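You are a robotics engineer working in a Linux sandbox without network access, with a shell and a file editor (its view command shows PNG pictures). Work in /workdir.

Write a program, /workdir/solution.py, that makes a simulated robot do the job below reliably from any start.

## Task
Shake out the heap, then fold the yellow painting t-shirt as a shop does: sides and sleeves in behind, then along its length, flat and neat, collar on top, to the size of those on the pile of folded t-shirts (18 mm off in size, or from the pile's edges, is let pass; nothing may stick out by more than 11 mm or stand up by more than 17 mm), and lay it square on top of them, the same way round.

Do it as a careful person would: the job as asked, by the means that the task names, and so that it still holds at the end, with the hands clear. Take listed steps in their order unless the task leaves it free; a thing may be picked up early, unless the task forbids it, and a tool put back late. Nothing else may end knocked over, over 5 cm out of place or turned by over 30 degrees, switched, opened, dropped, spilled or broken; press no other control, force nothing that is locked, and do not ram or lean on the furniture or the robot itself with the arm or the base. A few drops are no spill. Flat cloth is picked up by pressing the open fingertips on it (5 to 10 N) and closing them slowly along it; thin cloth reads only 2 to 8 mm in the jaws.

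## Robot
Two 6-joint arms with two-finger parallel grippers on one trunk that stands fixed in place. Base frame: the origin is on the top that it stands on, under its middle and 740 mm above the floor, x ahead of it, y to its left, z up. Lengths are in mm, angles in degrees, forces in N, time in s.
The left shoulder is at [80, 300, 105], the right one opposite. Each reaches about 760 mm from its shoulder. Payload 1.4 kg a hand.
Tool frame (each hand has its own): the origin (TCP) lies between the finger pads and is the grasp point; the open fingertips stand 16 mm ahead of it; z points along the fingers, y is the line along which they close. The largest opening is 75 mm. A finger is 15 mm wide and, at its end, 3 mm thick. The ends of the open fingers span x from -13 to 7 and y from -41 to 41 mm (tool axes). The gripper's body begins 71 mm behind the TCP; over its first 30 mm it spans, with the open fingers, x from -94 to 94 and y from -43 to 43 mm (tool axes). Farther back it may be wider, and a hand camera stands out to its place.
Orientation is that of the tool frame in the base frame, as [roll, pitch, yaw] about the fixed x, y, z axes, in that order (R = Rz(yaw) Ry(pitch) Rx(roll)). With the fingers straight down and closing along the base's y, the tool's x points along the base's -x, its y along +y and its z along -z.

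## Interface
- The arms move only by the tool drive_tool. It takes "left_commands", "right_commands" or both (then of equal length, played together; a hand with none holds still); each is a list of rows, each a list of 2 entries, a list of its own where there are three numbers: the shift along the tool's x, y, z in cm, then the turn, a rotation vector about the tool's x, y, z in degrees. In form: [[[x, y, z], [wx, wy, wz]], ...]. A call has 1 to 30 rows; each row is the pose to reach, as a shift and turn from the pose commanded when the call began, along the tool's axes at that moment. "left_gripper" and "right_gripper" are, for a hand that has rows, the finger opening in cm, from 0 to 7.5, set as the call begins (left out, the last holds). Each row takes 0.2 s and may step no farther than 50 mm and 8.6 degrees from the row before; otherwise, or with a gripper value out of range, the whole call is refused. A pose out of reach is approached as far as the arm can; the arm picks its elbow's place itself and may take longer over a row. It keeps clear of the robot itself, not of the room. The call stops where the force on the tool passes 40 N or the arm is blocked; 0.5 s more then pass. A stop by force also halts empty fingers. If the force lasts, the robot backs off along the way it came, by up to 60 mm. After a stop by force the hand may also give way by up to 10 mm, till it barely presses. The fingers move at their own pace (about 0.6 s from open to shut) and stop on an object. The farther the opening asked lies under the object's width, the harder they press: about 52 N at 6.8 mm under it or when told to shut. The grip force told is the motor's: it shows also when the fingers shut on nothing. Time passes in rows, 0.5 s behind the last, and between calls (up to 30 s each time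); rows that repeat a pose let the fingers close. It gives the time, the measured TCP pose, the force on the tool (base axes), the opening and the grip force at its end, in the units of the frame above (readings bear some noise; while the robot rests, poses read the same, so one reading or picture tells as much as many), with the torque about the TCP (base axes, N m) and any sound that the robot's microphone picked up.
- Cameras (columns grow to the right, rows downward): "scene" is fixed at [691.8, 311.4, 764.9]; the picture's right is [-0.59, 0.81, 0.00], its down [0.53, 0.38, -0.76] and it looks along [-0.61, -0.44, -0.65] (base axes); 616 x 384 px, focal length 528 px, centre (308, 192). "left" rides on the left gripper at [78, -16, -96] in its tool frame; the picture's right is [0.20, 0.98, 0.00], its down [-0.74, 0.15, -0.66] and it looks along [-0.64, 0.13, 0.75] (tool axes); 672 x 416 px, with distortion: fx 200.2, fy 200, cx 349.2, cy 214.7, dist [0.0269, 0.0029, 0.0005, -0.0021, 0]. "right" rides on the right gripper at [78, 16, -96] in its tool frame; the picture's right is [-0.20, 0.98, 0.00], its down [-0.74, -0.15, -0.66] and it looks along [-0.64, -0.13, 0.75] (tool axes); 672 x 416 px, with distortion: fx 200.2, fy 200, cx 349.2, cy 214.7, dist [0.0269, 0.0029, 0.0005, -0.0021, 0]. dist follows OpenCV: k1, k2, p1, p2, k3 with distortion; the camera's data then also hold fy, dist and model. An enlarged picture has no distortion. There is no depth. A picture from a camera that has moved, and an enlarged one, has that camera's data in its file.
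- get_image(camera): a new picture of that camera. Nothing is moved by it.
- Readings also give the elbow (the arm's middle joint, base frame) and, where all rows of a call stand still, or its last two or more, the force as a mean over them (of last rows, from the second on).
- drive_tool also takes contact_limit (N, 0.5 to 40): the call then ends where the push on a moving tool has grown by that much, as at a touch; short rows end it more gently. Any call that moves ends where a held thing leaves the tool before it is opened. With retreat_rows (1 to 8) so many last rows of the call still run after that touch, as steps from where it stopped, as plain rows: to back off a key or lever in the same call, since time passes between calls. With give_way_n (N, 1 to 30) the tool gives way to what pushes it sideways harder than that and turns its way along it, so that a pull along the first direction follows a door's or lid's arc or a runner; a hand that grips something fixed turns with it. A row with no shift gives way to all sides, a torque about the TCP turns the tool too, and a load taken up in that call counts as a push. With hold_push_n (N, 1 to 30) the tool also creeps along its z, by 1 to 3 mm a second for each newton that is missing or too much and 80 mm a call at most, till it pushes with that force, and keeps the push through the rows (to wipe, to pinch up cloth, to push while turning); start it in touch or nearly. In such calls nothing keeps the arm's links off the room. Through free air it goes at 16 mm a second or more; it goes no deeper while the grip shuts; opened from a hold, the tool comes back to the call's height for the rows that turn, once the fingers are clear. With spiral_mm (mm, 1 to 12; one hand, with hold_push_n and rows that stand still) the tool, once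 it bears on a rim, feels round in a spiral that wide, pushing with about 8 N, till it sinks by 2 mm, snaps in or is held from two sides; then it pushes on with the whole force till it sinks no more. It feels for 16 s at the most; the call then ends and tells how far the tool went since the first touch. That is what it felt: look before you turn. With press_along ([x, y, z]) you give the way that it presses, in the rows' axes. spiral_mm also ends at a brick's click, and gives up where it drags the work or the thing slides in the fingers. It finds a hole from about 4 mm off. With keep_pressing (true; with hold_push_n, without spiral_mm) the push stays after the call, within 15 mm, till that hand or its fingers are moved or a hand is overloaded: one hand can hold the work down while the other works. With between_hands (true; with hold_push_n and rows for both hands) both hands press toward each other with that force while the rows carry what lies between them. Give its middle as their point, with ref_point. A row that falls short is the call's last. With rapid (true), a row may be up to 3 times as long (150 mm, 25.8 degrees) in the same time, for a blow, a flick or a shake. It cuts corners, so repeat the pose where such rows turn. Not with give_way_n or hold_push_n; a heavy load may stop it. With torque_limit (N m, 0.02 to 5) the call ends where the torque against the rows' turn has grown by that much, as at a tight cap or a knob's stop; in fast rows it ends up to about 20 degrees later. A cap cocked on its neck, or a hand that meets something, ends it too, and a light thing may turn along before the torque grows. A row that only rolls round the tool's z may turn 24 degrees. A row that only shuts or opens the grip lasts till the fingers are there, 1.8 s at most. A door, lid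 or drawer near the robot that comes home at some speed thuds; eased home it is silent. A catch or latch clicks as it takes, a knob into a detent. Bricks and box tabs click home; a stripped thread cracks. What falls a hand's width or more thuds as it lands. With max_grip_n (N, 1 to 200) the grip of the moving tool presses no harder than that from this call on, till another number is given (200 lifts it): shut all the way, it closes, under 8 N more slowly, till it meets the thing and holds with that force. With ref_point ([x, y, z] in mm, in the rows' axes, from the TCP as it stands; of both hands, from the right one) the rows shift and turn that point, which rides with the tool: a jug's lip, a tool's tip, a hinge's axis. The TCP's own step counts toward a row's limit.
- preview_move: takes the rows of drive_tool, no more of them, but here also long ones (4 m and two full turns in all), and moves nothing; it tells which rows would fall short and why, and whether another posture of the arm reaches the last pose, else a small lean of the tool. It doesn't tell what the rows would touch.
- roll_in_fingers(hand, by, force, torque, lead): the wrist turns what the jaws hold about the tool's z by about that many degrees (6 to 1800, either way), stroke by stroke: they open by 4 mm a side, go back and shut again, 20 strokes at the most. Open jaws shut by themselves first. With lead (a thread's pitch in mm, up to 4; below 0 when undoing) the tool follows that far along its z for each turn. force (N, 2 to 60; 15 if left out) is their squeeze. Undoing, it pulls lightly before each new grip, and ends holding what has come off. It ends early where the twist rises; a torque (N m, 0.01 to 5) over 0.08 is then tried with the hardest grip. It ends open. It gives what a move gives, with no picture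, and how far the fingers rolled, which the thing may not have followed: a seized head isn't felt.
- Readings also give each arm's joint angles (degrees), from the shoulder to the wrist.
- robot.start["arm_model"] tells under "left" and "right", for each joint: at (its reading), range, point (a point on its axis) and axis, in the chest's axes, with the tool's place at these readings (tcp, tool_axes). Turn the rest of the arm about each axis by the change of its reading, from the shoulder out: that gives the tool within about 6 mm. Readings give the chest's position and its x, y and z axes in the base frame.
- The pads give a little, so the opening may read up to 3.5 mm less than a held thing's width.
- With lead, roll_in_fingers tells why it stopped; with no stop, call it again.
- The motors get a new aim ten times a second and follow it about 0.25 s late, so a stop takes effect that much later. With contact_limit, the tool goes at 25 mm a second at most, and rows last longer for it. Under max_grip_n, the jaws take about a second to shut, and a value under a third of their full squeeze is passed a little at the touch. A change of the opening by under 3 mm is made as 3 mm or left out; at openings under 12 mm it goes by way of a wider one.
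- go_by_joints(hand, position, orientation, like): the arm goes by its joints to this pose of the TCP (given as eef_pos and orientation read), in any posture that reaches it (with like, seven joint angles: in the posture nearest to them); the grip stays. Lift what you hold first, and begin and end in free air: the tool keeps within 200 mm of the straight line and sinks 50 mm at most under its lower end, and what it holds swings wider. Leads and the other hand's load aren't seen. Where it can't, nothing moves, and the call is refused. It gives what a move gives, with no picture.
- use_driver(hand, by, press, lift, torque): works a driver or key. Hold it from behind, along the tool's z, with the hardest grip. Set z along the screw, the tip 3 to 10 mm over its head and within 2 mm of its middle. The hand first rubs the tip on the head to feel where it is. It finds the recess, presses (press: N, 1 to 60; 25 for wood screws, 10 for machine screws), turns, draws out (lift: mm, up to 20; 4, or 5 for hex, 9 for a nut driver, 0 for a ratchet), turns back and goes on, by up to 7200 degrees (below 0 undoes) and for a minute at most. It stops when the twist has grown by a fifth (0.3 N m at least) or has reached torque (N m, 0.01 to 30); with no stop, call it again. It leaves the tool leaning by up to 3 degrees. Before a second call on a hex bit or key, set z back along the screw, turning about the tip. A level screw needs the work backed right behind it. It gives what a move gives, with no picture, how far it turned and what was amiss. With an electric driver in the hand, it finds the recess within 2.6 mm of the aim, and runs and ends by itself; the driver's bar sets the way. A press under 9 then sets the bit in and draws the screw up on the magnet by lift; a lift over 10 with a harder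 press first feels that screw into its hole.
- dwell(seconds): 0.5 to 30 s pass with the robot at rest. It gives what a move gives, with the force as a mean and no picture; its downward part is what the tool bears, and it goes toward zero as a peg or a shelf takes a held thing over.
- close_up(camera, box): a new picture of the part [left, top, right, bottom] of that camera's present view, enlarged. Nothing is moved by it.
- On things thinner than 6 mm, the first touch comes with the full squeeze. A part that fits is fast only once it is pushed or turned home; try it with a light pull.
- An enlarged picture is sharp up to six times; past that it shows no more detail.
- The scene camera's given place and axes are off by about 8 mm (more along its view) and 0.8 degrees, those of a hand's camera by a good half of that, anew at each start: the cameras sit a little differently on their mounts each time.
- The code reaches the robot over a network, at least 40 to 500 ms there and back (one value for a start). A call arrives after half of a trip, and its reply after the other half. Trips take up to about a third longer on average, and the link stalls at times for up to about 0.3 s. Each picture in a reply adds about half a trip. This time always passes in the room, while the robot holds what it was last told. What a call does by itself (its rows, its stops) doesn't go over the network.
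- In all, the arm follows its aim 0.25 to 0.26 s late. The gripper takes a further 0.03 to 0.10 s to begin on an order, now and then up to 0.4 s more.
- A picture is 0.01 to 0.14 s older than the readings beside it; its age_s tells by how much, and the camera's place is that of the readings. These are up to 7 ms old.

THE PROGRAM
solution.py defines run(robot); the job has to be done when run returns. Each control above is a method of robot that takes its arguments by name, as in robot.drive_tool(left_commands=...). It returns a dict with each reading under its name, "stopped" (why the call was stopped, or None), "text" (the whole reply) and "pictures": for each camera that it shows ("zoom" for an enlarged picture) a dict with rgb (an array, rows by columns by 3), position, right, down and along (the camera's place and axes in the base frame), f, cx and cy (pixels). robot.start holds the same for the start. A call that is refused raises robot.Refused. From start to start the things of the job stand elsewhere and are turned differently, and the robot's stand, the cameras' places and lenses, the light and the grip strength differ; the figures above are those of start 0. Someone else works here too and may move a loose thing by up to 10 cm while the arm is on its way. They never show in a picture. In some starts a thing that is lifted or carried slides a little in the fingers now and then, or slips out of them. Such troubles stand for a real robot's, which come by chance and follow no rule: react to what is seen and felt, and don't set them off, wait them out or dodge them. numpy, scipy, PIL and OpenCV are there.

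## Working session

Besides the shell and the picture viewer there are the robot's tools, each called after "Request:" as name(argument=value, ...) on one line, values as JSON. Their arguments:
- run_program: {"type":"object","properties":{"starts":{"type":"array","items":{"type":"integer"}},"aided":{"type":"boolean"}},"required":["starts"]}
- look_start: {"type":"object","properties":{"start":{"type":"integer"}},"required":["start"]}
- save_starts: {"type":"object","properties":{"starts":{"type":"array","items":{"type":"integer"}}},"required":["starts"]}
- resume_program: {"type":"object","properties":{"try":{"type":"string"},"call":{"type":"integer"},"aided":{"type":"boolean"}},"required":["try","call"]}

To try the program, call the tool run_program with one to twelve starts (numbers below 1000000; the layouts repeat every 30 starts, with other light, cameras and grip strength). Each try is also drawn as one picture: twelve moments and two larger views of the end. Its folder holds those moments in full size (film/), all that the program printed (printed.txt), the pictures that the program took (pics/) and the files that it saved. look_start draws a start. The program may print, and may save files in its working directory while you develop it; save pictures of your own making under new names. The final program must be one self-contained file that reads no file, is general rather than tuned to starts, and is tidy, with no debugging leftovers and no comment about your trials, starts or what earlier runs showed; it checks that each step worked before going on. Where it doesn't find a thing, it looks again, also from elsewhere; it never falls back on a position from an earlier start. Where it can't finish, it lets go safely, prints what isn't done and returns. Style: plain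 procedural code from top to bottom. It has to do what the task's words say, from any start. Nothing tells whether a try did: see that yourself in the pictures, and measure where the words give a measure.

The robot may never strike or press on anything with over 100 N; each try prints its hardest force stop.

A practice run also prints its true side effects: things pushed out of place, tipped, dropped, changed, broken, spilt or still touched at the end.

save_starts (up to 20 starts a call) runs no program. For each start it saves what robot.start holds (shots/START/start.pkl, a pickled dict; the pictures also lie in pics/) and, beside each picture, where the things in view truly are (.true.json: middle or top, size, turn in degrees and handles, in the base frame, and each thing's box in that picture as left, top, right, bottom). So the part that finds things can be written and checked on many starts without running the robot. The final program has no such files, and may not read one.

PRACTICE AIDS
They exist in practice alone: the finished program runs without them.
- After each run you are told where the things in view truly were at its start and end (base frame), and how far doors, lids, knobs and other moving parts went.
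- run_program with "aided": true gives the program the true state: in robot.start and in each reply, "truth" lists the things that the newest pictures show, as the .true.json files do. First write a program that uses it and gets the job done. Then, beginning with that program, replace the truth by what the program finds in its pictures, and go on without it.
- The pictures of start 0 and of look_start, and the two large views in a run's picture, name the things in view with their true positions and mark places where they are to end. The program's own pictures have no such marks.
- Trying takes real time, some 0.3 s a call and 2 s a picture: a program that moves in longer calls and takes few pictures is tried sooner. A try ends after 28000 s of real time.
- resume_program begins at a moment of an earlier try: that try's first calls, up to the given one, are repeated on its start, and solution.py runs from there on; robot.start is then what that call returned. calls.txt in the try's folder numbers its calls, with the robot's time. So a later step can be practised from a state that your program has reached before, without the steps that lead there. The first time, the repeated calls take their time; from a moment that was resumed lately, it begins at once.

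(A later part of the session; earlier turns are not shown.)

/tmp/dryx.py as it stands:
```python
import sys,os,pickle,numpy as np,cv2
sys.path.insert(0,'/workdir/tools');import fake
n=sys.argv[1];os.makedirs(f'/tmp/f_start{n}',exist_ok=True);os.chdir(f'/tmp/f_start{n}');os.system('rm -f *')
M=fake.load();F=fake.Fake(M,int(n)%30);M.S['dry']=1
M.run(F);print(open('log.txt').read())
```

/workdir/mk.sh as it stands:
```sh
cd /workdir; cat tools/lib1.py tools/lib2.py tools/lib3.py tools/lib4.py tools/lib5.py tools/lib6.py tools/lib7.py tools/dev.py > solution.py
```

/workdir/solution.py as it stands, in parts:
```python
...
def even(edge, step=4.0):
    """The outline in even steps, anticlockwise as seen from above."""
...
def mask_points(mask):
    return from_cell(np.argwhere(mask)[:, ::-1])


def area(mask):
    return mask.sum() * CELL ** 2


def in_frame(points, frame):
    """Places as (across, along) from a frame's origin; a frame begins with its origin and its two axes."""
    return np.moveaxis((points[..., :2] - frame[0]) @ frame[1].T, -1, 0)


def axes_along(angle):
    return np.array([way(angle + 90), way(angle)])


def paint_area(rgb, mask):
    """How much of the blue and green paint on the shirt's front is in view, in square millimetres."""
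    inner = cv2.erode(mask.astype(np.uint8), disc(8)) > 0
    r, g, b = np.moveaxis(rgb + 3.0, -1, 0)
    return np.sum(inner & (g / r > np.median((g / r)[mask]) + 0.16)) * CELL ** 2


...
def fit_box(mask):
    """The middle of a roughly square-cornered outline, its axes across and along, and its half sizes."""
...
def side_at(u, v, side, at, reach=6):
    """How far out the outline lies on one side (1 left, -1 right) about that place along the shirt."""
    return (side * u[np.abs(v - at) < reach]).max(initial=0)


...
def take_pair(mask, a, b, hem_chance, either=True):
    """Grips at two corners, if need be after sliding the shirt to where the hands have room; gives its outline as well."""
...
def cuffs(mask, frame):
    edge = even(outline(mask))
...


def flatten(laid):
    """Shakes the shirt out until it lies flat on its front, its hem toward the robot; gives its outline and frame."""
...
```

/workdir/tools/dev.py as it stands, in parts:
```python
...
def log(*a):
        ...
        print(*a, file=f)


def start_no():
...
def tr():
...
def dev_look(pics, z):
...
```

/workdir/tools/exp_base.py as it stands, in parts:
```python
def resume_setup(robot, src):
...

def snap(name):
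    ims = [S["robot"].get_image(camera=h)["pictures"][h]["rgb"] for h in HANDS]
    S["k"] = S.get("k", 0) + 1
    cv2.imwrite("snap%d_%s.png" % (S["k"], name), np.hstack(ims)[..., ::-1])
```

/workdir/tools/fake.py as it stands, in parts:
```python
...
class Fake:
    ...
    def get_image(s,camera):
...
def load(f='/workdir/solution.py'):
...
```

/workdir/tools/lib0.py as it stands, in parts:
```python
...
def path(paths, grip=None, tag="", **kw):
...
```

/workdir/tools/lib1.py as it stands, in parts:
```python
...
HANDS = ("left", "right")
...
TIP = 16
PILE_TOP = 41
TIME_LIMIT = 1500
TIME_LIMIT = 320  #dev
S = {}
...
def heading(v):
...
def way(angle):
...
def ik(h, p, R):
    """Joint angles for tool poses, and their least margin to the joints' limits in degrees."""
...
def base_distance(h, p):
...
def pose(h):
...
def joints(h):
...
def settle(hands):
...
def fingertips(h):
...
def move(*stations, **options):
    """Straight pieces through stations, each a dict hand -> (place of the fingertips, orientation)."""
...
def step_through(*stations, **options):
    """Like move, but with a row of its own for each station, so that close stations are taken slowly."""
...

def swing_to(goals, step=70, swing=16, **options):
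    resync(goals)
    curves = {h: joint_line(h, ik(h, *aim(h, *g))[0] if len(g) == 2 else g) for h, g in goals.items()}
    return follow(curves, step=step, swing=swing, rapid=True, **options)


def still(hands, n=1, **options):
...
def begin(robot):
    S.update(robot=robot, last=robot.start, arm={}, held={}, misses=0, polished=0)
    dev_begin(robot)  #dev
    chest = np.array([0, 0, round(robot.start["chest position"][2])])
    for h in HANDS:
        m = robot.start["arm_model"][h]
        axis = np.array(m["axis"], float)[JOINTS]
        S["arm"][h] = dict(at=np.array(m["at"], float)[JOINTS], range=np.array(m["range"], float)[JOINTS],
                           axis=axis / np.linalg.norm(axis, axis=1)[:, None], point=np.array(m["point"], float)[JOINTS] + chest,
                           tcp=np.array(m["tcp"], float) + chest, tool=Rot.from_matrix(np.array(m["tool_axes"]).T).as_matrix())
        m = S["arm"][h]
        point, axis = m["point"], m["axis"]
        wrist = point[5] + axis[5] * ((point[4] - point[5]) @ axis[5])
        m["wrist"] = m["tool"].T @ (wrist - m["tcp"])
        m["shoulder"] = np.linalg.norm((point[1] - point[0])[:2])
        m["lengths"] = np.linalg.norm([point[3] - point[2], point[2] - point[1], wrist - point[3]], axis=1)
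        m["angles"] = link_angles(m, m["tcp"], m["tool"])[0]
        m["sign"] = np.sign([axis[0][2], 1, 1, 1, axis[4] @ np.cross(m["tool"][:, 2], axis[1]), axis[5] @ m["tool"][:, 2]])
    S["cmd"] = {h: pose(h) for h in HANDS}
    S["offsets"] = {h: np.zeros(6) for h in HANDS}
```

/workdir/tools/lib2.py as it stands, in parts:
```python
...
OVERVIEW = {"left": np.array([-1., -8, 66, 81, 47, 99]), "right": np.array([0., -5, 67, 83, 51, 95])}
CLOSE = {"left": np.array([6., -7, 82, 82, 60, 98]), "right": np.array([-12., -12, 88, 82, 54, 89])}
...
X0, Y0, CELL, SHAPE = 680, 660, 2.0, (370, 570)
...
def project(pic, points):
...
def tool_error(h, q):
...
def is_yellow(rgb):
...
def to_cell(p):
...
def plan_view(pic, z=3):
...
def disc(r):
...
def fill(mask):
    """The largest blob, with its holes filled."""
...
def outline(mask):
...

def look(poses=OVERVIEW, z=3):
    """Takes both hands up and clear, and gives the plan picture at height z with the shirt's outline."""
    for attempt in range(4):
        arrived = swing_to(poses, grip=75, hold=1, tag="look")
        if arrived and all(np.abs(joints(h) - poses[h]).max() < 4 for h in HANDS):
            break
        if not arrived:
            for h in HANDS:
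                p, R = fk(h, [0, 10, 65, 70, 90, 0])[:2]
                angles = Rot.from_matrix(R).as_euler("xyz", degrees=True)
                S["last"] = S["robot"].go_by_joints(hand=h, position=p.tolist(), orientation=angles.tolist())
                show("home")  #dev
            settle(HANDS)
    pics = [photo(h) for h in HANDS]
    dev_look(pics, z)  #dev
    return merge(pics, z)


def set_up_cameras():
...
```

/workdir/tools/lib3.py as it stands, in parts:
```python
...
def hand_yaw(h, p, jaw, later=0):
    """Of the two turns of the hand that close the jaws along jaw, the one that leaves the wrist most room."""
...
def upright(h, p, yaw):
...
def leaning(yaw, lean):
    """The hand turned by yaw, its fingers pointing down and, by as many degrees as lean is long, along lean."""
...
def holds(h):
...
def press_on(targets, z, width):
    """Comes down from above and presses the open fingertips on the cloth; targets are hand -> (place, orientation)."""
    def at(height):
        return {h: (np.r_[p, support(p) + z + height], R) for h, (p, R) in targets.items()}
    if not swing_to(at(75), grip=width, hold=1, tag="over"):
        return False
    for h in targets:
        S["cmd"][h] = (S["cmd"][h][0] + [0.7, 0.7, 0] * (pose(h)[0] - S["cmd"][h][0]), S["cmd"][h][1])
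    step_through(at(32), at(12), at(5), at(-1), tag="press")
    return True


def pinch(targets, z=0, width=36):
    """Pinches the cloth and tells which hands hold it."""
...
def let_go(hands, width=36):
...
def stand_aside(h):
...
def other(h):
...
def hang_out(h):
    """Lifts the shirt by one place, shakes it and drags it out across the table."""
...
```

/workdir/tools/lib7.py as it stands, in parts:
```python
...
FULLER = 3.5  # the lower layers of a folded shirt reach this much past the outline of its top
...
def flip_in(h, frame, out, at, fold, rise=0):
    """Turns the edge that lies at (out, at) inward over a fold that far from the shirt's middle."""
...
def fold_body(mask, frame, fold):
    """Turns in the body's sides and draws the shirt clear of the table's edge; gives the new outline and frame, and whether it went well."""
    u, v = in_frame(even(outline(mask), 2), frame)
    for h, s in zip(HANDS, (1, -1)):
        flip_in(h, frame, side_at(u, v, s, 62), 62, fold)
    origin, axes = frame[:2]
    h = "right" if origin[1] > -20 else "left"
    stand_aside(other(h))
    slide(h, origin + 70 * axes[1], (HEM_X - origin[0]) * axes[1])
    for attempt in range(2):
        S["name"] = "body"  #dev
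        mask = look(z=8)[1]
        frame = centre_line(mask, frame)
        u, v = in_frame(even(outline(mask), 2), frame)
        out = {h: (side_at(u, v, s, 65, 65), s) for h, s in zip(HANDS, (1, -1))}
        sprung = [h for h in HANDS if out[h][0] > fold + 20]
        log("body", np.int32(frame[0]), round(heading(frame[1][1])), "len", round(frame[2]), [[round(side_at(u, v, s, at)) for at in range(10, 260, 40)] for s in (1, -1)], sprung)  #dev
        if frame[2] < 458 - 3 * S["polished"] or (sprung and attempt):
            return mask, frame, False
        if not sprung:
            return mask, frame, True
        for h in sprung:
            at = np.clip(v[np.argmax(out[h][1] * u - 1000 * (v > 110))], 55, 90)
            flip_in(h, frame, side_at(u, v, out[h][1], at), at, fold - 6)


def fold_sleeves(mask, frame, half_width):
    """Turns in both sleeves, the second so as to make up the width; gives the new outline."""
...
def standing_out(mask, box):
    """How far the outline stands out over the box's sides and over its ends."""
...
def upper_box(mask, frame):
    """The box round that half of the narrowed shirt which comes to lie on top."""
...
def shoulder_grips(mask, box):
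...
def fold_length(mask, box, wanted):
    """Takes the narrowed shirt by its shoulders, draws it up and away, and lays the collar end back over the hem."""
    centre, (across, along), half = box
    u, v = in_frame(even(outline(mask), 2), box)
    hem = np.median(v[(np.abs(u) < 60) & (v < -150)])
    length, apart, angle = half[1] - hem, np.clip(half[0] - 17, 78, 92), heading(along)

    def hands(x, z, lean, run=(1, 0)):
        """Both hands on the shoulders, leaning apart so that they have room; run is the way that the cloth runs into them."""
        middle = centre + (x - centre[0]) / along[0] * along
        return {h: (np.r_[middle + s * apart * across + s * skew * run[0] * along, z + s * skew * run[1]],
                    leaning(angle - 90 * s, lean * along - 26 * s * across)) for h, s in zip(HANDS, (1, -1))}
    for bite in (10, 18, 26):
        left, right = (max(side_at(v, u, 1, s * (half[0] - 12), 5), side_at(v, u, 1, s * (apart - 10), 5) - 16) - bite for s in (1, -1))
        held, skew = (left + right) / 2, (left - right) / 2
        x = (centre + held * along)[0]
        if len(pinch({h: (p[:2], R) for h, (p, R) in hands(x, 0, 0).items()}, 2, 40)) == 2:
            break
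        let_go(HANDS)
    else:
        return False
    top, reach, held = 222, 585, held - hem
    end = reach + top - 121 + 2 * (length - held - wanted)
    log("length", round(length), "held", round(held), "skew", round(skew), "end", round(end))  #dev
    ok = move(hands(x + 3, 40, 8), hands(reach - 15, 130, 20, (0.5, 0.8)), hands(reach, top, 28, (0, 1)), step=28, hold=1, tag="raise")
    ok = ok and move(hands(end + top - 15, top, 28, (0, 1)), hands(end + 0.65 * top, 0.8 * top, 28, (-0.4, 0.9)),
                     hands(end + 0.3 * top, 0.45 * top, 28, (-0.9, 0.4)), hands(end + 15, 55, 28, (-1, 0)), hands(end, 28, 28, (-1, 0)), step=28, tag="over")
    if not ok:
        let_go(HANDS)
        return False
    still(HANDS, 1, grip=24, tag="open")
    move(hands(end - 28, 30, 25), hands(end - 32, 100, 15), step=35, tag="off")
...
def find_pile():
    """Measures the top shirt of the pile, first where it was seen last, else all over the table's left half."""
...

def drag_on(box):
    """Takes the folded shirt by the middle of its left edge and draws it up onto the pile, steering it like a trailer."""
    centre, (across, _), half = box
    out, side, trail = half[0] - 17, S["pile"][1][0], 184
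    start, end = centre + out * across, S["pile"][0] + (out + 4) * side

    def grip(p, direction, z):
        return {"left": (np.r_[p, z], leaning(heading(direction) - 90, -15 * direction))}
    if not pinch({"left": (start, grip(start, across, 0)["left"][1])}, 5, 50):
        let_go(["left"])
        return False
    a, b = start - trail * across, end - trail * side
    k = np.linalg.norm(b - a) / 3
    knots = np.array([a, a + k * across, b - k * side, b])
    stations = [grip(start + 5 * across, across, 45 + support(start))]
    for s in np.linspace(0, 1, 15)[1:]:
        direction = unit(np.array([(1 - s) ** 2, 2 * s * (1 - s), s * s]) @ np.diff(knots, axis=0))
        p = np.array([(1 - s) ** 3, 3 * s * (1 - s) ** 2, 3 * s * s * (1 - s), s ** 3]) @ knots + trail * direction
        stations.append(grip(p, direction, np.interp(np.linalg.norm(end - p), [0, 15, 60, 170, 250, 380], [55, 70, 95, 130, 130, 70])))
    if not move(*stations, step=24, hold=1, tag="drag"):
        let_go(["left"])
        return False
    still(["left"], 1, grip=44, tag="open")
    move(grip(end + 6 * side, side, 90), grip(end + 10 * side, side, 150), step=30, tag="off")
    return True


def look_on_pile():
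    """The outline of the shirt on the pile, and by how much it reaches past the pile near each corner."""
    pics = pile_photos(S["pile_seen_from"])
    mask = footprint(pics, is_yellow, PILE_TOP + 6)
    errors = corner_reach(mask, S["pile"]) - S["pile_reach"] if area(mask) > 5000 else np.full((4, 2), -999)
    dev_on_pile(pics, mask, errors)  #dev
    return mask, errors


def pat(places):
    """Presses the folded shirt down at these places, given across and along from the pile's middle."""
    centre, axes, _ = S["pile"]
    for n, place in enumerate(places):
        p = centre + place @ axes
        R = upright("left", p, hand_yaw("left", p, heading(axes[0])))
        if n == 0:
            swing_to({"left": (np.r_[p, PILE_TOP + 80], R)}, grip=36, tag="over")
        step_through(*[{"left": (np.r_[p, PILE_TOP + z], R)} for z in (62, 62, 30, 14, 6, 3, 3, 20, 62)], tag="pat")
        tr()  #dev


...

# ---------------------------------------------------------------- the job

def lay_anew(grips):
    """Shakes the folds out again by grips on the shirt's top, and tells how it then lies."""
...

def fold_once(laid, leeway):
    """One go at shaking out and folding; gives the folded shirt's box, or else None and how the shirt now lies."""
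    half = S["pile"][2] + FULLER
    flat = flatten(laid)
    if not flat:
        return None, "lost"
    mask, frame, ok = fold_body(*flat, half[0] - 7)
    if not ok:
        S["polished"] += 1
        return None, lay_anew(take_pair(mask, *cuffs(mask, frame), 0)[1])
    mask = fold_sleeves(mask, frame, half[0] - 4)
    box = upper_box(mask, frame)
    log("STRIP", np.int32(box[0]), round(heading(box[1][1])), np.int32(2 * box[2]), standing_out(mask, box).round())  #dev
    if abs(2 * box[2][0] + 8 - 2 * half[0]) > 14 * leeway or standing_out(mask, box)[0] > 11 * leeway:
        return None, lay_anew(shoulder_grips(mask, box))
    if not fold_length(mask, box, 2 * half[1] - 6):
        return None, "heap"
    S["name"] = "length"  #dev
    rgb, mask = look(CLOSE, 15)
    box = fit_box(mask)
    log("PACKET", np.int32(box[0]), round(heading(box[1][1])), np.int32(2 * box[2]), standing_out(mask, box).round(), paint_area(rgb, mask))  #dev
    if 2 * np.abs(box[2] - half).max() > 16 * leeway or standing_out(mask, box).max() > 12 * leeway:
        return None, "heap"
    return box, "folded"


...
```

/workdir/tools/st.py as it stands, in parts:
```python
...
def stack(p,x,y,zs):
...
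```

View /workdir/view/a.png

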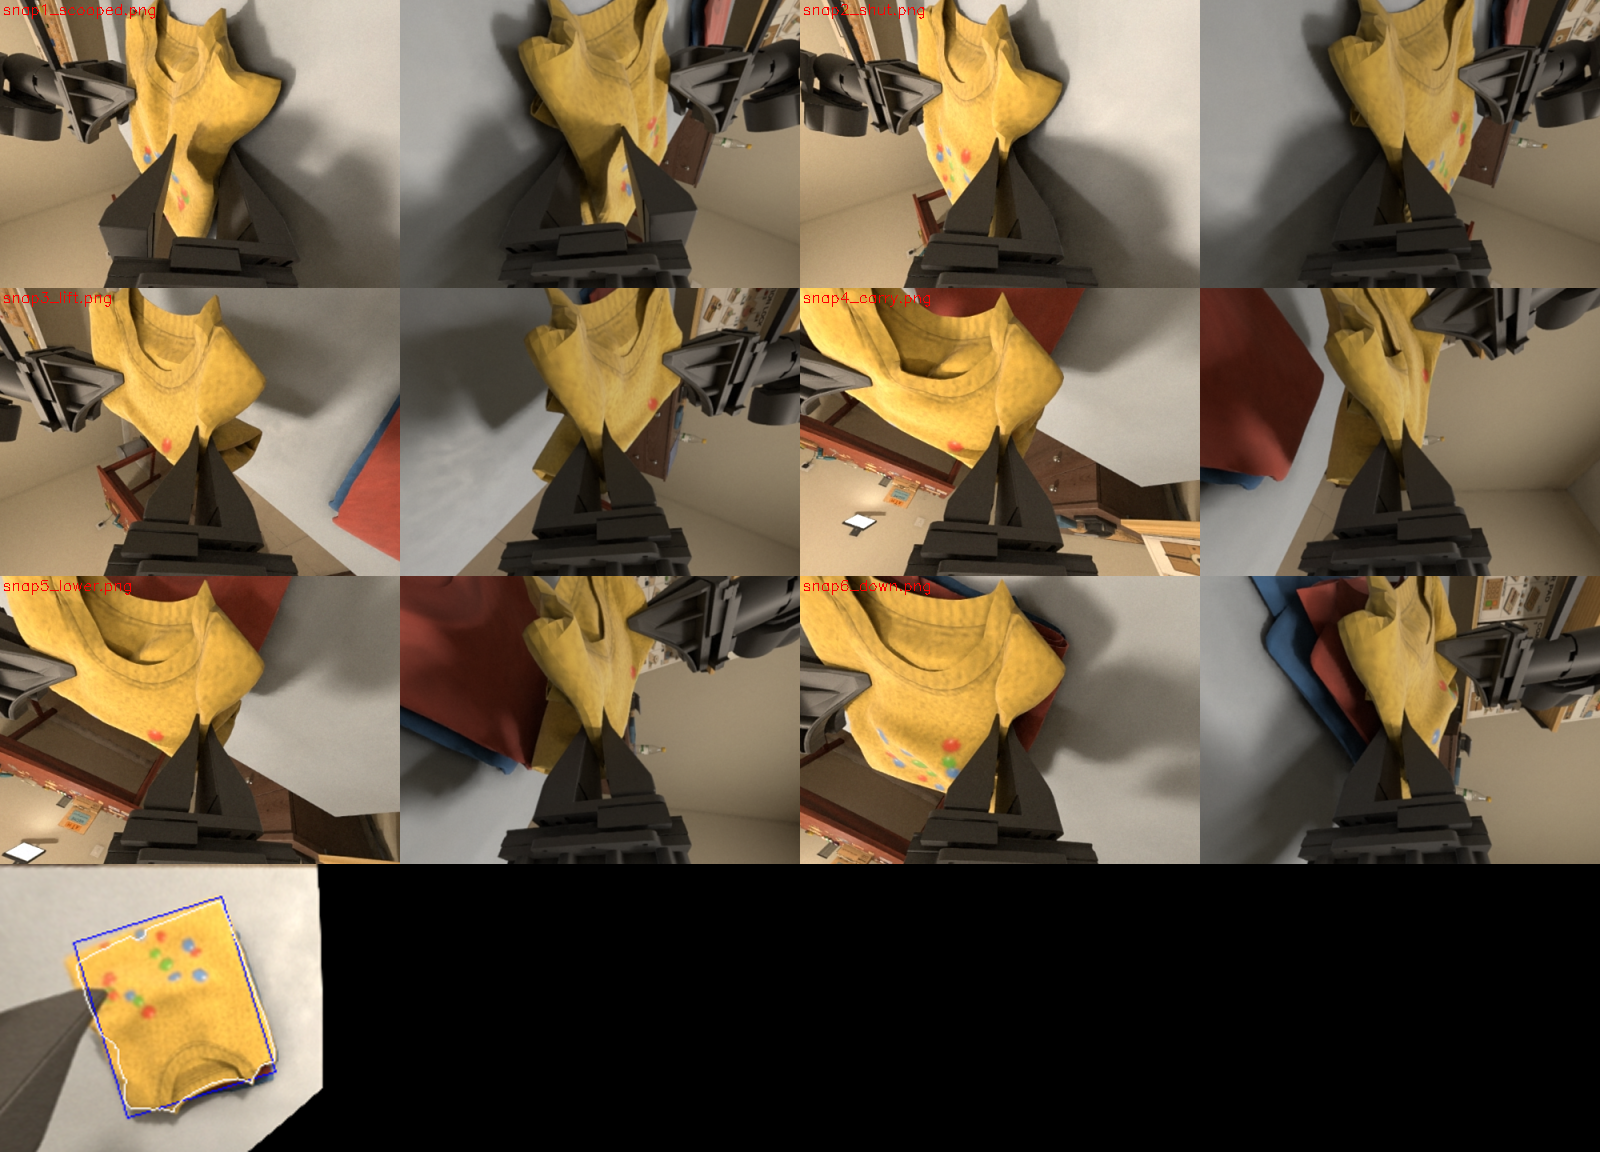

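```bash
cd /workdir; cat > /tmp/v4.py <<'E'
import sys,glob,pickle,numpy as np,cv2
sys.path.insert(0,'/workdir/tools');import fake
M=fake.load()
rows=[]
for s in (48,49,53,54,57,59):
    fs=sorted(f for f in glob.glob('/workdir/runs/025_start%d/[0-9][0-9]_*.pkl'%s) if 'st_' not in f.split('/')[-1])
    i=[k for k,f in enumerate(fs) if 'body' in f][0]
    r=[]
    for f in fs[i-1:i+1]:
        pics,T,_=pickle.load(open(f,'rb'));t=[x for x in T if 'yellow' in x['name']][0];print(s,f[-12:],t['own_corners'],t['neck'],t['top_z'])
        g=np.arange(0,300,1.)
        P=np.stack(np.meshgrid(300-g,200-np.arange(0,480,1.),indexing='ij')+(np.full((300,480),6.),),-1) if isinstance(np.meshgrid(g,g),tuple) else np.stack(np.meshgrid(300-g,200-np.arange(0,480,1.),indexing='ij')+[np.full((300,480),6.)],-1)
        u,v=M.project(pics[1],P);im=cv2.remap(pics[1]['rgb'],u,v,cv2.INTER_CUBIC)[...,::-1].copy()
        cv2.putText(im,str(s),(2,20),0,.6,(0,0,255),2);r.append(im)
    rows.append(np.vstack(r))
cv2.imwrite('/workdir/view/a.png',np.vstack([np.hstack(rows[:3]),np.hstack(rows[3:])]))
E
python /tmp/v4.py; grep -h -E "^(body|flaws)" runs/025_start{48,49,53,54,57,59}/log.txt
```

```text
48 48/10_in.pkl [[117.0, -181.0, 2.0], [127.0, 156.0, 7.0], [505.0, 201.0, 11.0], [496.0, -208.0, 13.0]] [570.0, -44.0, -9.0] 33.0
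48 /11_body.pkl [[132.0, -154.0, 11.0], [134.0, 23.0, 17.0], [368.0, 168.0, 11.0], [411.0, -191.0, 13.0]] [510.0, -35.0, 2.0] 33.0
49 49/13_in.pkl [[125.0, -197.0, 11.0], [126.0, 126.0, 5.0], [459.0, 235.0, 12.0], [513.0, -204.0, 20.0]] [570.0, 23.0, -6.0] 32.0
49 /14_body.pkl [[49.0, -42.0, 12.0], [116.0, 42.0, 22.0], [345.0, 193.0, 12.0], [398.0, -194.0, 19.0]] [507.0, 14.0, 3.0] 31.0
53 53/11_in.pkl [[151.0, -209.0, 4.0], [185.0, 116.0, 2.0], [517.0, 173.0, 15.0], [534.0, -210.0, 16.0]] [580.0, -14.0, -27.0] 53.0
53 /12_body.pkl [[148.0, -118.0, 7.0], [146.0, 79.0, 7.0], [404.0, 161.0, 10.0], [409.0, -189.0, 16.0]] [512.0, -14.0, 2.0] 39.0
54 54/16_in.pkl [[127.0, -189.0, 2.0], [133.0, 142.0, 2.0], [510.0, 210.0, 8.0], [508.0, -203.0, 20.0]] [573.0, -5.0, -13.0] 23.0
54 /17_body.pkl [[69.0, -31.0, 19.0], [113.0, 84.0, 17.0], [408.0, 195.0, 8.0], [415.0, -187.0, 20.0]] [510.0, -2.0, 2.0] 48.0
57 57/11_in.pkl [[124.0, -180.0, 2.0], [115.0, 150.0, 2.0], [497.0, 178.0, 4.0], [491.0, -227.0, 5.0]] [568.0, -9.0, -2.0] 39.0
57 /12_body.pkl [[129.0, -108.0, 2.0], [141.0, 90.0, 16.0], [410.0, 162.0, 4.0], [376.0, -227.0, 7.0]] [511.0, -4.0, 2.0] 35.0
59 59/12_in.pkl [[143.0, -202.0, 12.0], [127.0, 127.0, 9.0], [520.0, 175.0, 1.0], [535.0, -173.0, 19.0]] [572.0, -9.0, -30.0] 24.0
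59 /13_body.pkl [[70.0, -59.0, 32.0], [68.0, -8.0, 11.0], [428.0, 152.0, 1.0], [441.0, -153.0, 18.0]] [532.0, -7.0, 2.0] 32.0
flaws [160 161 164 171] [75 47] x0 92 422 1.8 2 [ 1.2 -1.2  0.5  2.8  1.6  0.2]
flaws [175 174 174 175] [62 40] x0 132 438 0.2 -3 [-0.  -0.   0.5  0.2  0.2  0.3]
body [ 60 -50] 2 len 451 [[98, 97, 97, 96, 93, 94, 157], [67, 92, 80, 84, 86, 102, 149]] []
flaws [178 189 182 176] [-9 -2] x0 179 382 1.0 -8 [-0.2  1.3 22.   0.9  0.9  0.8]
flaws [145 147 154 157] [30 56] x0 102 418 4.2 5 [ 2.3 -2.1  0.7  3.1  3.9  0.5]
flaws [167 170 172 171] [62 51] x0 136 452 0.0 5 [ 0.5 -0.4  0.4 -1.2  0.   0.5]
body [ 60 -25] 5 len 449 [[77, 83, 86, 86, 88, 90, 164], [81, 81, 80, 83, 86, 99, 141]] []
flaws [154 163 166 177] [77 22] x0 124 413 2.0 -7 [ 1.6 -0.9  1.   2.7  1.8  0.7]
flaws [175 176 176 173] [30 34] x0 158 415 0.2 2 [ 0.1  0.   0.7 -0.1  0.2  0.2]
body [ 70 -28] 2 len 445 [[82, 99, 92, 94, 99, 101, 139], [87, 92, 87, 86, 87, 92, 151]] []
flaws [167 167 168 173] [52 33] x0 116 409 2.2 2 [ 0.6 -0.8  0.7  3.6  2.   0.2]
flaws [171 171 176 175] [61 39] x0 138 443 0.0 -1 [ 0.2  0.   0.6 -0.7  0.   0.1]
body [65 -6] 1 len 448 [[93, 95, 97, 100, 103, 107, 124], [80, 88, 92, 96, 104, 113, 152]] []
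flaws [155 154 148 162] [67 34] x0 103 400 3.0 -8 [ 2.1 -2.1  0.6  4.5  2.7  0.8]
flaws [170 168 170 170] [50 51] x0 128 452 0.3 0 [ 0.5 -0.6  0.4 -0.6  0.3  0. ]
body [ 57 -14] 0 len 459 [[84, 98, 97, 98, 100, 103, 110], [91, 91, 86, 85, 89, 101, 123]] []
flaws [155 152 162 188] [89 40] x0 86 425 2.7 -3 [ 1.8 -1.4  0.5  2.5  2.4  0.3]
flaws [171 171 174 174] [27 41] x0 138 438 0.2 5 [ 0.2 -0.1  0.8 -0.3  0.1  0.5]
body [ 64 -24] 3 len 468 [[80, 86, 90, 93, 95, 97, 100], [88, 91, 94, 95, 95, 93, 102]] []
```

View /workdir/view/a.png

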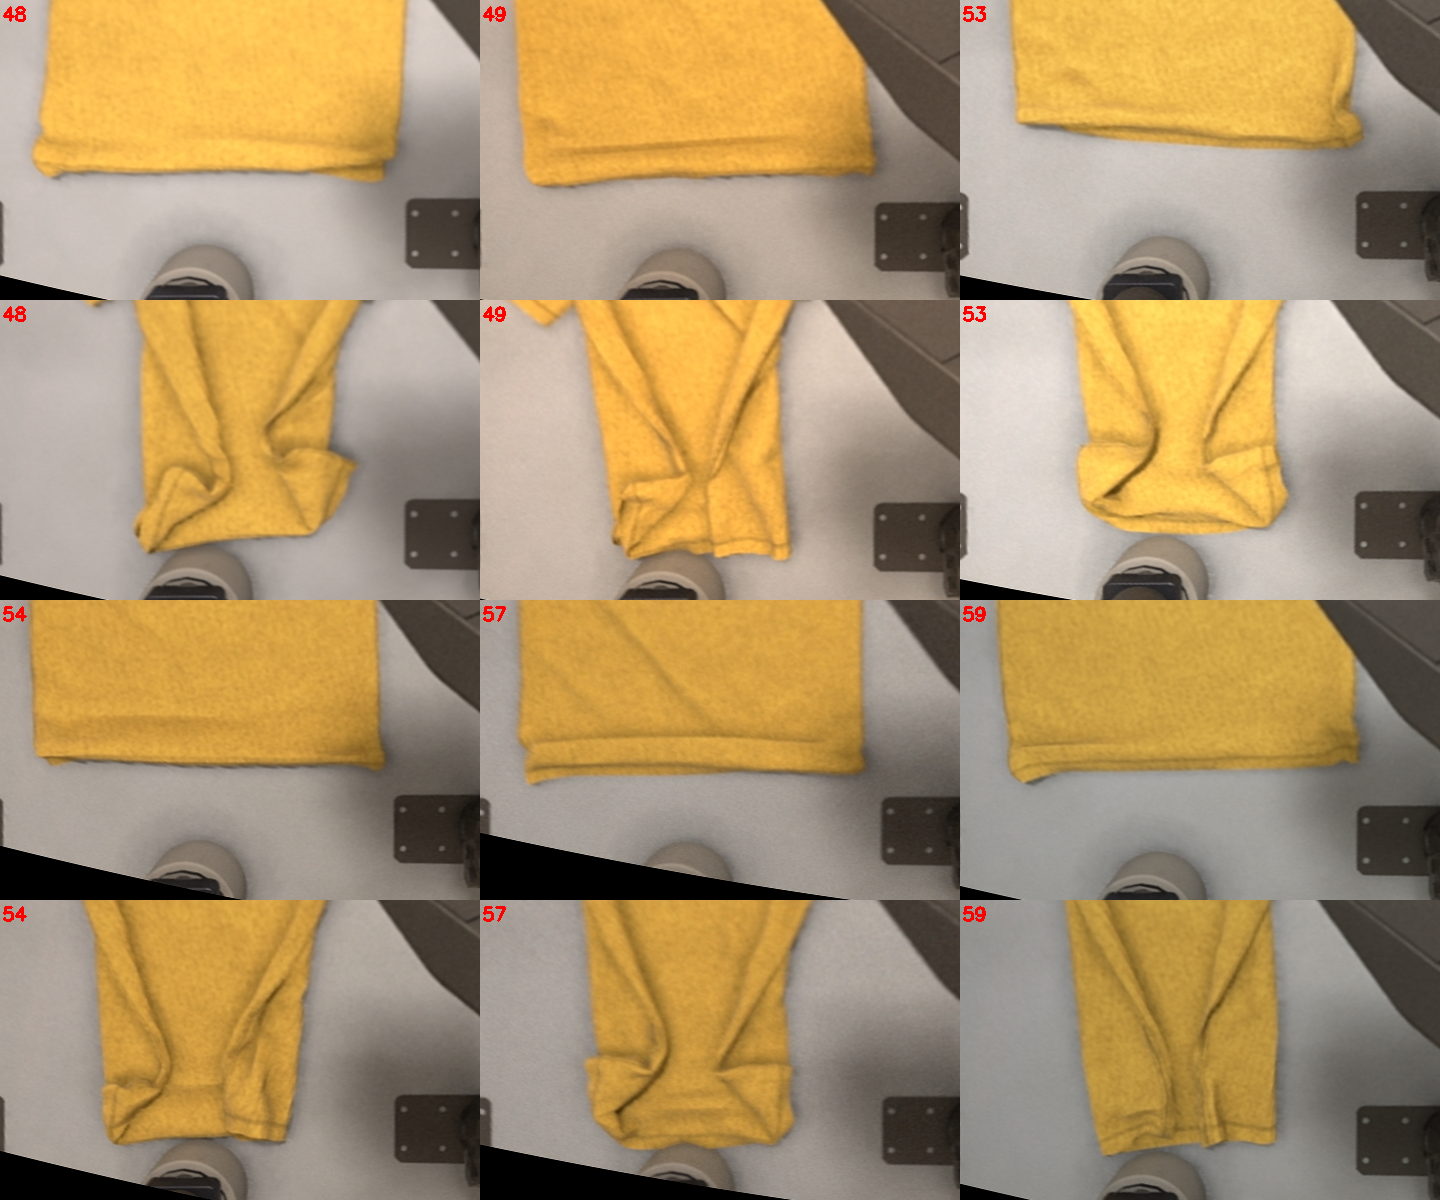

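```bash
cd /workdir; mkdir -p tools/old/r025; cp tools/lib*.py tools/dev.py tools/old/r025/; cat > /tmp/e1.py <<'E'
import sys;sys.path.insert(0,'/tmp');from sub import sub
sub('tools/lib1.py',[
('''def swing_to(goals''','''def make_up_for_drift(hands):
    """The soft joints leave a hand some millimetres beside its command; the commands that follow allow for that."""
    for h in hands:
        S["cmd"][h] = (S["cmd"][h][0] + [0.7, 0.7, 0] * (pose(h)[0] - S["cmd"][h][0]), S["cmd"][h][1])


def swing_to(goals'''),
('misses=0, polished=0)','misses=0, polished=0, disagreement=([], []))'),
])
sub('tools/lib2.py',[
('''def look(poses=OVERVIEW''','''def compare_cameras(pics, z):
    """Notes by how much the two hand cameras disagree, along x and along y, about the edges of a spread-out shirt."""
    views = [plan_view(pic, z) for pic in pics]
    left, right = (fill(is_yellow(rgb.astype(float)) & free) for rgb, free in views)
    if area(left & right) < 85000:
        return
    in_both = cv2.erode(np.uint8(views[0][1] & views[1][1]), disc(10)) > 0
    gap = CELL * (cv2.distanceTransform(np.uint8(~right), cv2.DIST_L2, 5) - cv2.distanceTransform(np.uint8(right), cv2.DIST_L2, 5))
    edge = even(outline(left), 3)
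    at = tuple(np.int32(np.round(to_cell(edge))).T[::-1])
    facing = np.array([way(heading(step) - 90) for step in np.roll(edge, -3, 0) - np.roll(edge, 3, 0)])
    for k in (0, 1):
        low, high = (gap[at][in_both[at] & (edge[:, 0] < 545) & (s * facing[:, k] > 0.93)] for s in (-1, 1))
        if min(len(low), len(high)) > 20:
            S["disagreement"][k].append((np.median(low) - np.median(high)) / 2)


def look(poses=OVERVIEW'''),
('''    dev_look(pics, z)  #dev
''','''    if poses is OVERVIEW:
        compare_cameras(pics, max(z, 7))
    shift = np.array([np.median(values[-5:] or [0]) / 2 for values in S["disagreement"]] + [0])
    pics = [dict(pic, position=pic["position"] + s * shift) for pic, s in zip(pics, (1, -1))]
    log("REG", 2 * shift[:2].round(1), [np.round(v[-3:]).tolist() for v in S["disagreement"]])  #dev
    dev_look(pics, z)  #dev
'''),
])
sub('tools/lib3.py',[
('''    for h in targets:
        S["cmd"][h] = (S["cmd"][h][0] + [0.7, 0.7, 0] * (pose(h)[0] - S["cmd"][h][0]), S["cmd"][h][1])
''','''    make_up_for_drift(targets)
''')])
s=open('tools/lib7.py').read()
a=s.index('def drag_on(box)');b=s.index('def look_on_pile')
s=s[:a]+'''# ---------------------------------------------------------------- laying it on the pile

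GRIP_AT = -42  # the folded shirt is carried by its sides, this far along from its middle
SKEW = {"left": 25, "right": -10}


def edge_hold(h, p, outward, lean):
    """The hand with its jaws round an edge, leaning outward by lean, or as near to that as its arm can at p."""
    for s in np.linspace(0, 1, 21):
        if h == "left":
            back, tilt = way(heading(outward) + SKEW[h]), lean * (1 - s)
        else:
            back, tilt = way(heading(outward) + SKEW[h] - 35 * s), lean + min(2 * s, 1) * (86 - lean)
        R = leaning(heading(back) + (90 if h == "right" else -90), -tilt * back)
        if ik(h, p - TIP * R[:, 2], tool_error(h, joints(h)).T @ R)[1] > 8:
            break
    return p, R


def scoop(mask, box):
    """Slips one finger of each hand under a side of the folded shirt and shuts the jaws on all its layers."""
    centre, axes, _ = box
    u, v = in_frame(even(outline(mask), 2), box)
    floor, lean, width, depth = dict.fromkeys(HANDS, 0), 55, 42, 26

    def at(out, z, opening=width):
        stations = {}
        for h, s in zip(HANDS, (1, -1)):
            lower_tip = np.r_[centre + [s * (side_at(u, v, s, GRIP_AT, 15) + out), GRIP_AT] @ axes, z + floor[h]]
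            R = edge_hold(h, lower_tip, s * axes[0], lean)[1]
            stations[h] = (lower_tip + (opening / 2 + 2) * R[:, 1] * np.sign(R[2, 1]), R)
        return stations
    if not swing_to(at(14, 70), grip=width, hold=1, tag="over"):
        return False
    make_up_for_drift(HANDS)
    step_through(*[at(14, z) for z in (30, 10, 3, -2, -5)], tag="feel")
    floor = {h: fingertips(h)[2] - at(0, 0)[h][0][2] for h in HANDS}
    log("floor", floor)  #dev
    step_through(at(14, 4), *[at(out, 3) for out in np.linspace(6, -depth, 5)], tag="scoop")
    snap("scooped")  #dev
    step_through(*[at(-depth, 1, opening) for opening in np.linspace(width, 12, 6)[1:]], grip=0, max_grip_n=45, tag="shut")
    if all(holds(h) for h in HANDS):
        return True
    step_through(at(-depth, 4), at(14, 6), at(14, 70), grip=width, tag="back")
    return False


def carry(box):
    """Lifts the folded shirt over the pile and lays it down there, from its fold toward its collar."""
    centre, axes, _ = S["pile"]
    places = {h: in_frame(fingertips(h), box) for h in HANDS}
    log("carry", {h: p.round().tolist() for h, p in places.items()}, "size", 2 * box[2].round())  #dev

    def at(share, z, beyond, out=3):
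        frame = axes_along(heading(box[1][1]) + share * (heading(axes[1]) - heading(box[1][1])))
        middle = box[0] + share * (centre - box[0])
        lean = {"left": 55, "right": 55 + 15 * share}
        return {h: edge_hold(h, np.r_[middle + (places[h] + [s * out, beyond]) @ frame, z], s * frame[0], lean[h]) for h, s in zip(HANDS, (1, -1))}
    far = 105
    while far > 65 and base_distance("right", at(1, 198, far)["right"][0]) > 766:
        far -= 5
    legs = [([at(0, 60, 0, 2), at(0.05, 130, 10), at(0.2, 198, 30)], 28),
            ([at(share, 198, 30 + (far - 30) * share) for share in np.linspace(0.3, 1, 8)], 30),
            ([at(1, 176, far), at(1, 155, 68), at(1, 125, 36)], 15),
            ([at(1, 95, 14), at(1, 70, 3), at(1, 56, 0)], 15)]
    for stations, step in legs:
        move(*stations, step=step, tag="carry")
        snap("carry")  #dev
        if not all(holds(h) for h in HANDS):
            return False
        make_up_for_drift(HANDS)
    log("placed", {h: (in_frame(fingertips(h), S["pile"]) - places[h]).round().tolist() for h in HANDS}, "far", far)  #dev
    still(HANDS, 1, grip=26, tag="open")
    move(at(1, 66, 0, 15), at(1, 80, 0, 40), at(1, 135, 0, 50), step=25, tag="off")
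    stand_aside("right")
    return True


'''+s[b:]
a=s.index('def pat(places)');b=s.index('# ---------------------------------------------------------------- the job')
s=s[:a]+'''def pat(box):
    """Presses the folded shirt down along its fold, over its sleeves and at its shoulders."""
    centre, axes, half = box
    places = [(-1, 1), (0, 1), (1, 1), (1, 0.4), (0, 0.3), (-1, 0.4), (-1, -0.2), (0, -0.2), (1, -0.3), (0.8, -0.9), (-0.8, -0.9)]
    stations = []
    for p in centre + (places * (half - [42, 24])) @ axes:
        R = upright("left", p, hand_yaw("left", p, heading(axes[0])))
        if not stations:
            swing_to({"left": (np.r_[p, PILE_TOP + 85], R)}, grip=40, tag="over")
        stations = [{"left": (np.r_[p, PILE_TOP + z], R)} for z in (58, 58, 28, 12, 5, 3, 3, 22, 58)]
        step_through(*stations, tag="pat")
        tr()  #dev


def misfit_on_pile():
    """Pats the shirt flat and gives how far it then is from lying square and neat on the pile; under 1 is fine."""
    S["name"] = "laid"  #dev
    mask, errors = look_on_pile()
    if np.abs(errors).max() < 40:
        pat(fit_box(mask))
        S["name"] = "patted"  #dev
        mask, errors = look_on_pile()
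    if np.abs(errors).max() >= 40:
        return 9
    box = fit_box(mask)
    return max(np.abs(errors).max() / 17, 2 * np.abs(box[2] - S["pile"][2] - FULLER).max() / 16, standing_out(mask, box).max() / 11)


def take_off():
    """Takes the shirt off the pile again by a shoulder and lays it out on the table."""
    stand_aside("right")
    inner = mask_points(cv2.erode(np.uint8(look_on_pile()[0]), disc(17)))
    if len(inner):
        p = inner[np.argmin(np.linalg.norm(inner - S["pile"][0] + S["pile"][2] @ S["pile"][1], axis=1))]
        R = upright("left", p, hand_yaw("left", p, 0))
        for z in (4, 0):
            if pinch({"left": (p, R)}, z):
                move({"left": (np.r_[p, 300], R)}, tag="up")
                hang_out("left")
                return
            let_go(["left"])


'''+s[b:]
open('tools/lib7.py','w').write(s)
sub('tools/lib7.py',[
('flip_in(h, frame, side_at(u, v, s, 62), 62, fold)','flip_in(h, frame, side_at(u, v, s, 36), 36, fold)'),
('frame[2] < 458 - 3 * S["polished"]','frame[2] < 445 - 3 * S["polished"]'),
('55, 90)\n','35, 90)\n'),
('''    length, apart, angle = half[1] - hem, np.clip(half[0] - 17, 78, 92), heading(along)

    def hands(x, z, lean, run=(1, 0)):
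        """Both hands on the shoulders, leaning apart so that they have room; run is the way that the cloth runs into them."""
        middle = centre + (x - centre[0]) / along[0] * along
        return {h: (np.r_[middle + s * apart * across + s * skew * run[0] * along, z + s * skew * run[1]],
                    leaning(angle - 90 * s, lean * along - 26 * s * across)) for h, s in zip(HANDS, (1, -1))}
''','''    length, apart = half[1] - hem, np.clip(half[0] - 17, 78, 92)
    lower = hem + np.arange(30, 241, 30)
    slope, offset = np.polyfit(lower, [(side_at(u, v, 1, at) - side_at(u, v, -1, at)) / 2 for at in lower], 1)

    def hands(x, z, lean, run=(1, 0)):
        """Both hands on the shoulders, leaning apart so that they have room; run is the way that the cloth runs into them.

        Once the shoulders are lifted, the hands keep to the middle line of the half that stays on the table."""
        lifted = 1 - max(run[0], 0)
        start, (side, ahead) = centre + lifted * offset * across, axes_along(heading(along + lifted * slope * across))
        middle = start + (x - start[0]) / ahead[0] * ahead
        return {h: (np.r_[middle + s * apart * side + s * skew * run[0] * ahead, z + s * skew * run[1]],
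                    leaning(heading(ahead) - 90 * s, lean * ahead - 26 * s * side)) for h, s in zip(HANDS, (1, -1))}
'''),
('"end", round(end))','"end", round(end), "lower", round(offset), round(np.degrees(slope), 1))'),
('fold_body(*flat, half[0] - 7)','fold_body(*flat, half[0] - 5)'),
('''    if abs(2 * box[2][0] + 8 - 2 * half[0]) > 14 * leeway or standing_out(mask, box)[0] > 11 * leeway:''','''    if abs(2 * box[2][0] + 8 - 2 * half[0]) > 16 * leeway or standing_out(mask, box)[0] > 25 * leeway:'''),
])
s=open('tools/lib7.py').read()
a=s.index('def fold_once')
s=s[:a]+'''def fold(mask, frame, leeway):
    """Folds the flat shirt; tells how it then lies, "folded" if all went well."""
    half = S["pile"][2] + FULLER
    mask, frame, ok = fold_body(mask, frame, half[0] - 5)
    if not ok:
        S["polished"] += 1
        return lay_anew(take_pair(mask, *cuffs(mask, frame), 0)[1])
    mask = fold_sleeves(mask, frame, half[0] - 4)
    box = upper_box(mask, frame)
    log("STRIP", np.int32(box[0]), round(heading(box[1][1])), np.int32(2 * box[2]), standing_out(mask, box).round())  #dev
    if abs(2 * box[2][0] + 8 - 2 * half[0]) > 16 * leeway or standing_out(mask, box)[0] > 25 * leeway:
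        return lay_anew(shoulder_grips(mask, box))
    return "folded" if fold_length(mask, box, 2 * half[1] - 6) else "heap"


def lay_on_pile(leeway):
    """Checks the folded shirt and carries it onto the pile; tells whether it got there."""
    if not find_pile():
        return False
    for attempt in range(3):
        S["name"] = "length"  #dev
        rgb, mask = look(CLOSE, 15)
        box = fit_box(mask)
        log("PACKET", np.int32(box[0]), round(heading(box[1][1])), np.int32(2 * box[2]), standing_out(mask, box).round(), paint_area(rgb, mask))  #dev
        if 2 * np.abs(box[2] - S["pile"][2] - FULLER).max() > 17 * leeway or standing_out(mask, box).max() > 13 * leeway:
            return False
        if scoop(mask, box):
            return carry(box)
    return False


def put_down():
    """Lays whatever the hands still hold out on the table and lets go."""
    settle(HANDS)
    holding = [h for h in HANDS if holds(h) and S["last"][h + "_finger_force"] > 5]
    if holding:
        let_go([other(holding[0])])
        hang_out(holding[0])
    else:
        let_go(HANDS)


def run(robot):
    begin(robot)
    set_up_cameras()
    if not find_pile():
        print("Not done: the pile of folded t-shirts was not found.")
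        return
    laid = "heap"
    while S["last"]["clock"] < TIME_LIMIT:
        leeway = 1.4
        try:
            flat = flatten(laid)
            if not flat:
                break
            laid = fold(*flat, leeway)
            if laid != "folded":
                continue
            laid, S["held"], S["polished"] = "heap", {}, 0
            if not lay_on_pile(leeway):
                put_down()
                continue
            misfit = misfit_on_pile()
            log("RESULT", misfit, S["last"]["clock"])  #dev
            if misfit < 1:
                break
            take_off()
            laid = "one"
        except (robot.Refused, ValueError, TypeError, IndexError):
            import traceback  #dev
            log(traceback.format_exc())  #dev
            put_down()
            laid = "heap"
    log("END", S["last"]["clock"], time.strftime("%X"))  #dev
'''
open('tools/lib7.py','w').write(s)
E
python /tmp/e1.py; cat >> tools/dev.py <<'E'


def snap(name):
    if S.get("snaps"):
        ims = [S["robot"].get_image(camera=h)["pictures"][h]["rgb"] for h in HANDS]
        S["k"] = S.get("k", 0) + 1
        cv2.imwrite("snap%d_%s.png" % (S["k"], name), np.hstack(ims)[..., ::-1])
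E
python - <<'E'
s=open('/workdir/tools/exp_base.py').read()
s=s[:s.index('def snap')]
open('/workdir/tools/exp_base.py','w').write(s)
E
cat > tools/exp2.py <<'E'


def run(robot):
    mask = resume_setup(robot, "/workdir/runs/025_start%d" % start_no())
    S["snaps"] = 1
    box = fit_box(mask)
    if scoop(mask, box):
        carry(box)
    log("RESULT", misfit_on_pile())
    take_off()
    S["name"] = "one"
    look()
E
sh mk.sh; cat tools/exp_base.py tools/exp2.py >> solution.py; python /tmp/dryx.py 59 2>&1 | cut -c1-220 | tail -40; grep -n "" runs/025_start48/calls.txt | sed -n '165,200p' | cut -c1-150; grep -n -E "VIEW|flip" runs/025_start48/log.txt
```

```text
over t=1.8/0 | l [314 104  98] e[0 0 0]/0 tilt54 F[-1  0  0] o42.0 g0 | r [ 311 -122   98] e[0 0 0]/0 tilt56 F[-1  0  0] o42.0 g0 c182 
feel t=3.6/0 | l [314 104  23] e[0 0 0]/0 tilt54 F[-1  0  0] o42.0 g0 | r [ 311 -122   23] e[0 0 0]/0 tilt56 F[-1  0  0] o42.0 g0 c182 
floor {'left': np.float64(-5.009992265179958), 'right': np.float64(-4.999311256037835)}
scoop t=5.6/0 | l [313  64  26] e[0 0 0]/0 tilt54 F[-1  0  0] o42.0 g0 | r [311 -82  26] e[0 0 0]/0 tilt56 F[-1  0  0] o42.0 g0 c102 
shut t=7.4/0 | l [310  72  12] e[0 0 0]/0 tilt54 F[-1  0  0] o4.0 g0 | r [310 -91  12] e[0 0 0]/0 tilt56 F[-1  0  0] o4.0 g0 c118 
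carry {'left': [69.0, -40.0], 'right': [-68.0, -41.0]} size [200. 230.]
carry t=9.8/0 | l [330 151 207] e[0 0 0]/0 tilt54 F[-1  0  0] o4.0 g0 | r [341 -17 206] e[0 0 0]/0 tilt59 F[-1  0  0] o4.0 g0 c125 
carry t=14.0/0 | l [371 465 213] e[0 0 0]/0 tilt17 F[-1  0  0] o4.0 g0 | r [414 313 200] e[0 0 0]/0 tilt86 F[-1  0  0] o4.0 g0 c99 
carry t=17.0/0 | l [301 455 136] e[0 0 0]/0 tilt45 F[-1  0  0] o4.0 g0 | r [353 294 130] e[0 0 0]/0 tilt71 F[-1  0  0] o4.0 g0 c125 
carry t=19.0/0 | l [266 445  65] e[0 0 0]/0 tilt54 F[-1  0  0] o4.0 g0 | r [318 283  61] e[0 0 0]/0 tilt71 F[-1  0  0] o4.0 g0 c126 
placed {'left': [3.0, -0.0], 'right': [-3.0, -0.0]} far 105
open t=20.0/0 | l [266 445  65] e[0 0 0]/0 tilt54 F[-1  0  0] o26.0 g0 | r [318 283  61] e[0 0 0]/0 tilt71 F[-1  0  0] o26.0 g0 c126 
off t=22.6/0 | l [261 481 151] e[0 0 0]/0 tilt2 F[-1  0  0] o26.0 g0 | r [332 238 140] e[0 0 0]/0 tilt71 F[-1  0  0] o26.0 g0 c174 
aside t=26.0/0 | r [ 382 -450  326] e[0 0 0]/0 tilt45 F[-1  0  0] o75.0 g0 c533 
pile t=28.2/0 | l [306 334 316] e[0 0 0]/0 tilt42 F[-1  0  0] o75.0 g0 c476 
pile t=30.2/1 | l [411 549 284] e[0 0 0]/0 tilt34 F[-1  0  0] o75.0 g0 c547 
   T [[250, 142, 2], [268, 66, 1], [147, 44, 1], [318, 122, 3]] [192, -30, 2] 0.17 128.0
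   TC [[-337, -100], [-191, -76], [-221, -260], [-353, -262]] red [334.0, 375.0, 31.0] 16.0 top 128.0
RESULT 9
pile t=32.2/1 | l [306 334 316] e[0 0 0]/0 tilt42 F[-1  0  0] o75.0 g0 c476 
pile t=34.2/1 | l [411 549 284] e[0 0 0]/0 tilt34 F[-1  0  0] o75.0 g0 c547 
   T [[250, 142, 2], [268, 66, 1], [147, 44, 1], [318, 122, 3]] [192, -30, 2] 0.17 128.0
   TC [[-337, -100], [-191, -76], [-221, -260], [-353, -262]] red [334.0, 375.0, 31.0] 16.0 top 128.0
look t=36.6/1 | l [336 160 426] e[0 0 0]/0 tilt57 F[-1  0  0] o75.0 g0 | r [ 349 -161  394] e[0 0 0]/0 tilt50 F[-1  0  0] o75.0 g0 c255 
REG [0. 0.] [[], []]
VIEW 3 one area 0.00 t 36.6
   T [[250, 142, 2], [268, 66, 1], [147, 44, 1], [318, 122, 3]] [192, -30, 2] 0.17 128.0

165:165 329.4 s drive_tool
166:166 330.8 s drive_tool
167:167 332.3 s drive_tool
168:168 334.9 s drive_tool
169:169 338.6 s drive_tool
170:170 339.9 s drive_tool
171:171 341.8 s drive_tool
172:172 343.2 s drive_tool
11:VIEW 2 heap area 0.15 t 22.3
23:VIEW 3 one area 0.33 t 49.4
41:VIEW 4 corners area 0.73 t 79.9
59:VIEW 5 in area 0.88 t 114.6
78:VIEW 6 side area 0.79 t 147.2
87:VIEW 7 side area 0.80 t 163.8
105:VIEW 8 in area 0.80 t 198.1
125:VIEW 9 top area 0.71 t 227.7
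143:VIEW 10 in area 0.90 t 261.0
148:flip left out 176 at 62 fold 96 bite 6
156:flip right out 176 at 62 fold 96 bite 6
162:flip right out 176 at 62 fold 96 bite 13
174:VIEW 11 body area 0.62 t 315.9
```

Request:
resume_program(try="025_start59", call=230, aided=true)

```text
start 59: the program ran to its end; ended at 447 s after 58 calls; force stops 0; side effects: none; picture: runs/029_start59/film.png
truly, at the start (base frame, mm): yellow painting t-shirt middle [245.0, 61.0, 35.0], its own corners (two of the hem, then the upper outer ends) [[250.0, 142.0, 2.0], [268.0, 66.0, 1.0], [147.0, 44.0, 1.0], [318.0, 122.0, 3.0]], the middle of its top edge [192.0, -30.0, 2.0], 17% lying open; folded red t-shirt middle [334.0, 375.0, 31.0], turned 106.0 degrees; folded blue t-shirt middle [325.0, 362.0, 10.0], turned 104.0 degrees
truly, at the end (base frame, mm): yellow painting t-shirt middle [317.0, -50.0, 21.0], its own corners (two of the hem, then the upper outer ends) [[319.0, -131.0, 2.0], [263.0, -197.0, 4.0], [315.0, -53.0, 1.0], [359.0, -21.0, 9.0]], the middle of its top edge [274.0, 76.0, 4.0], 31% lying open
```

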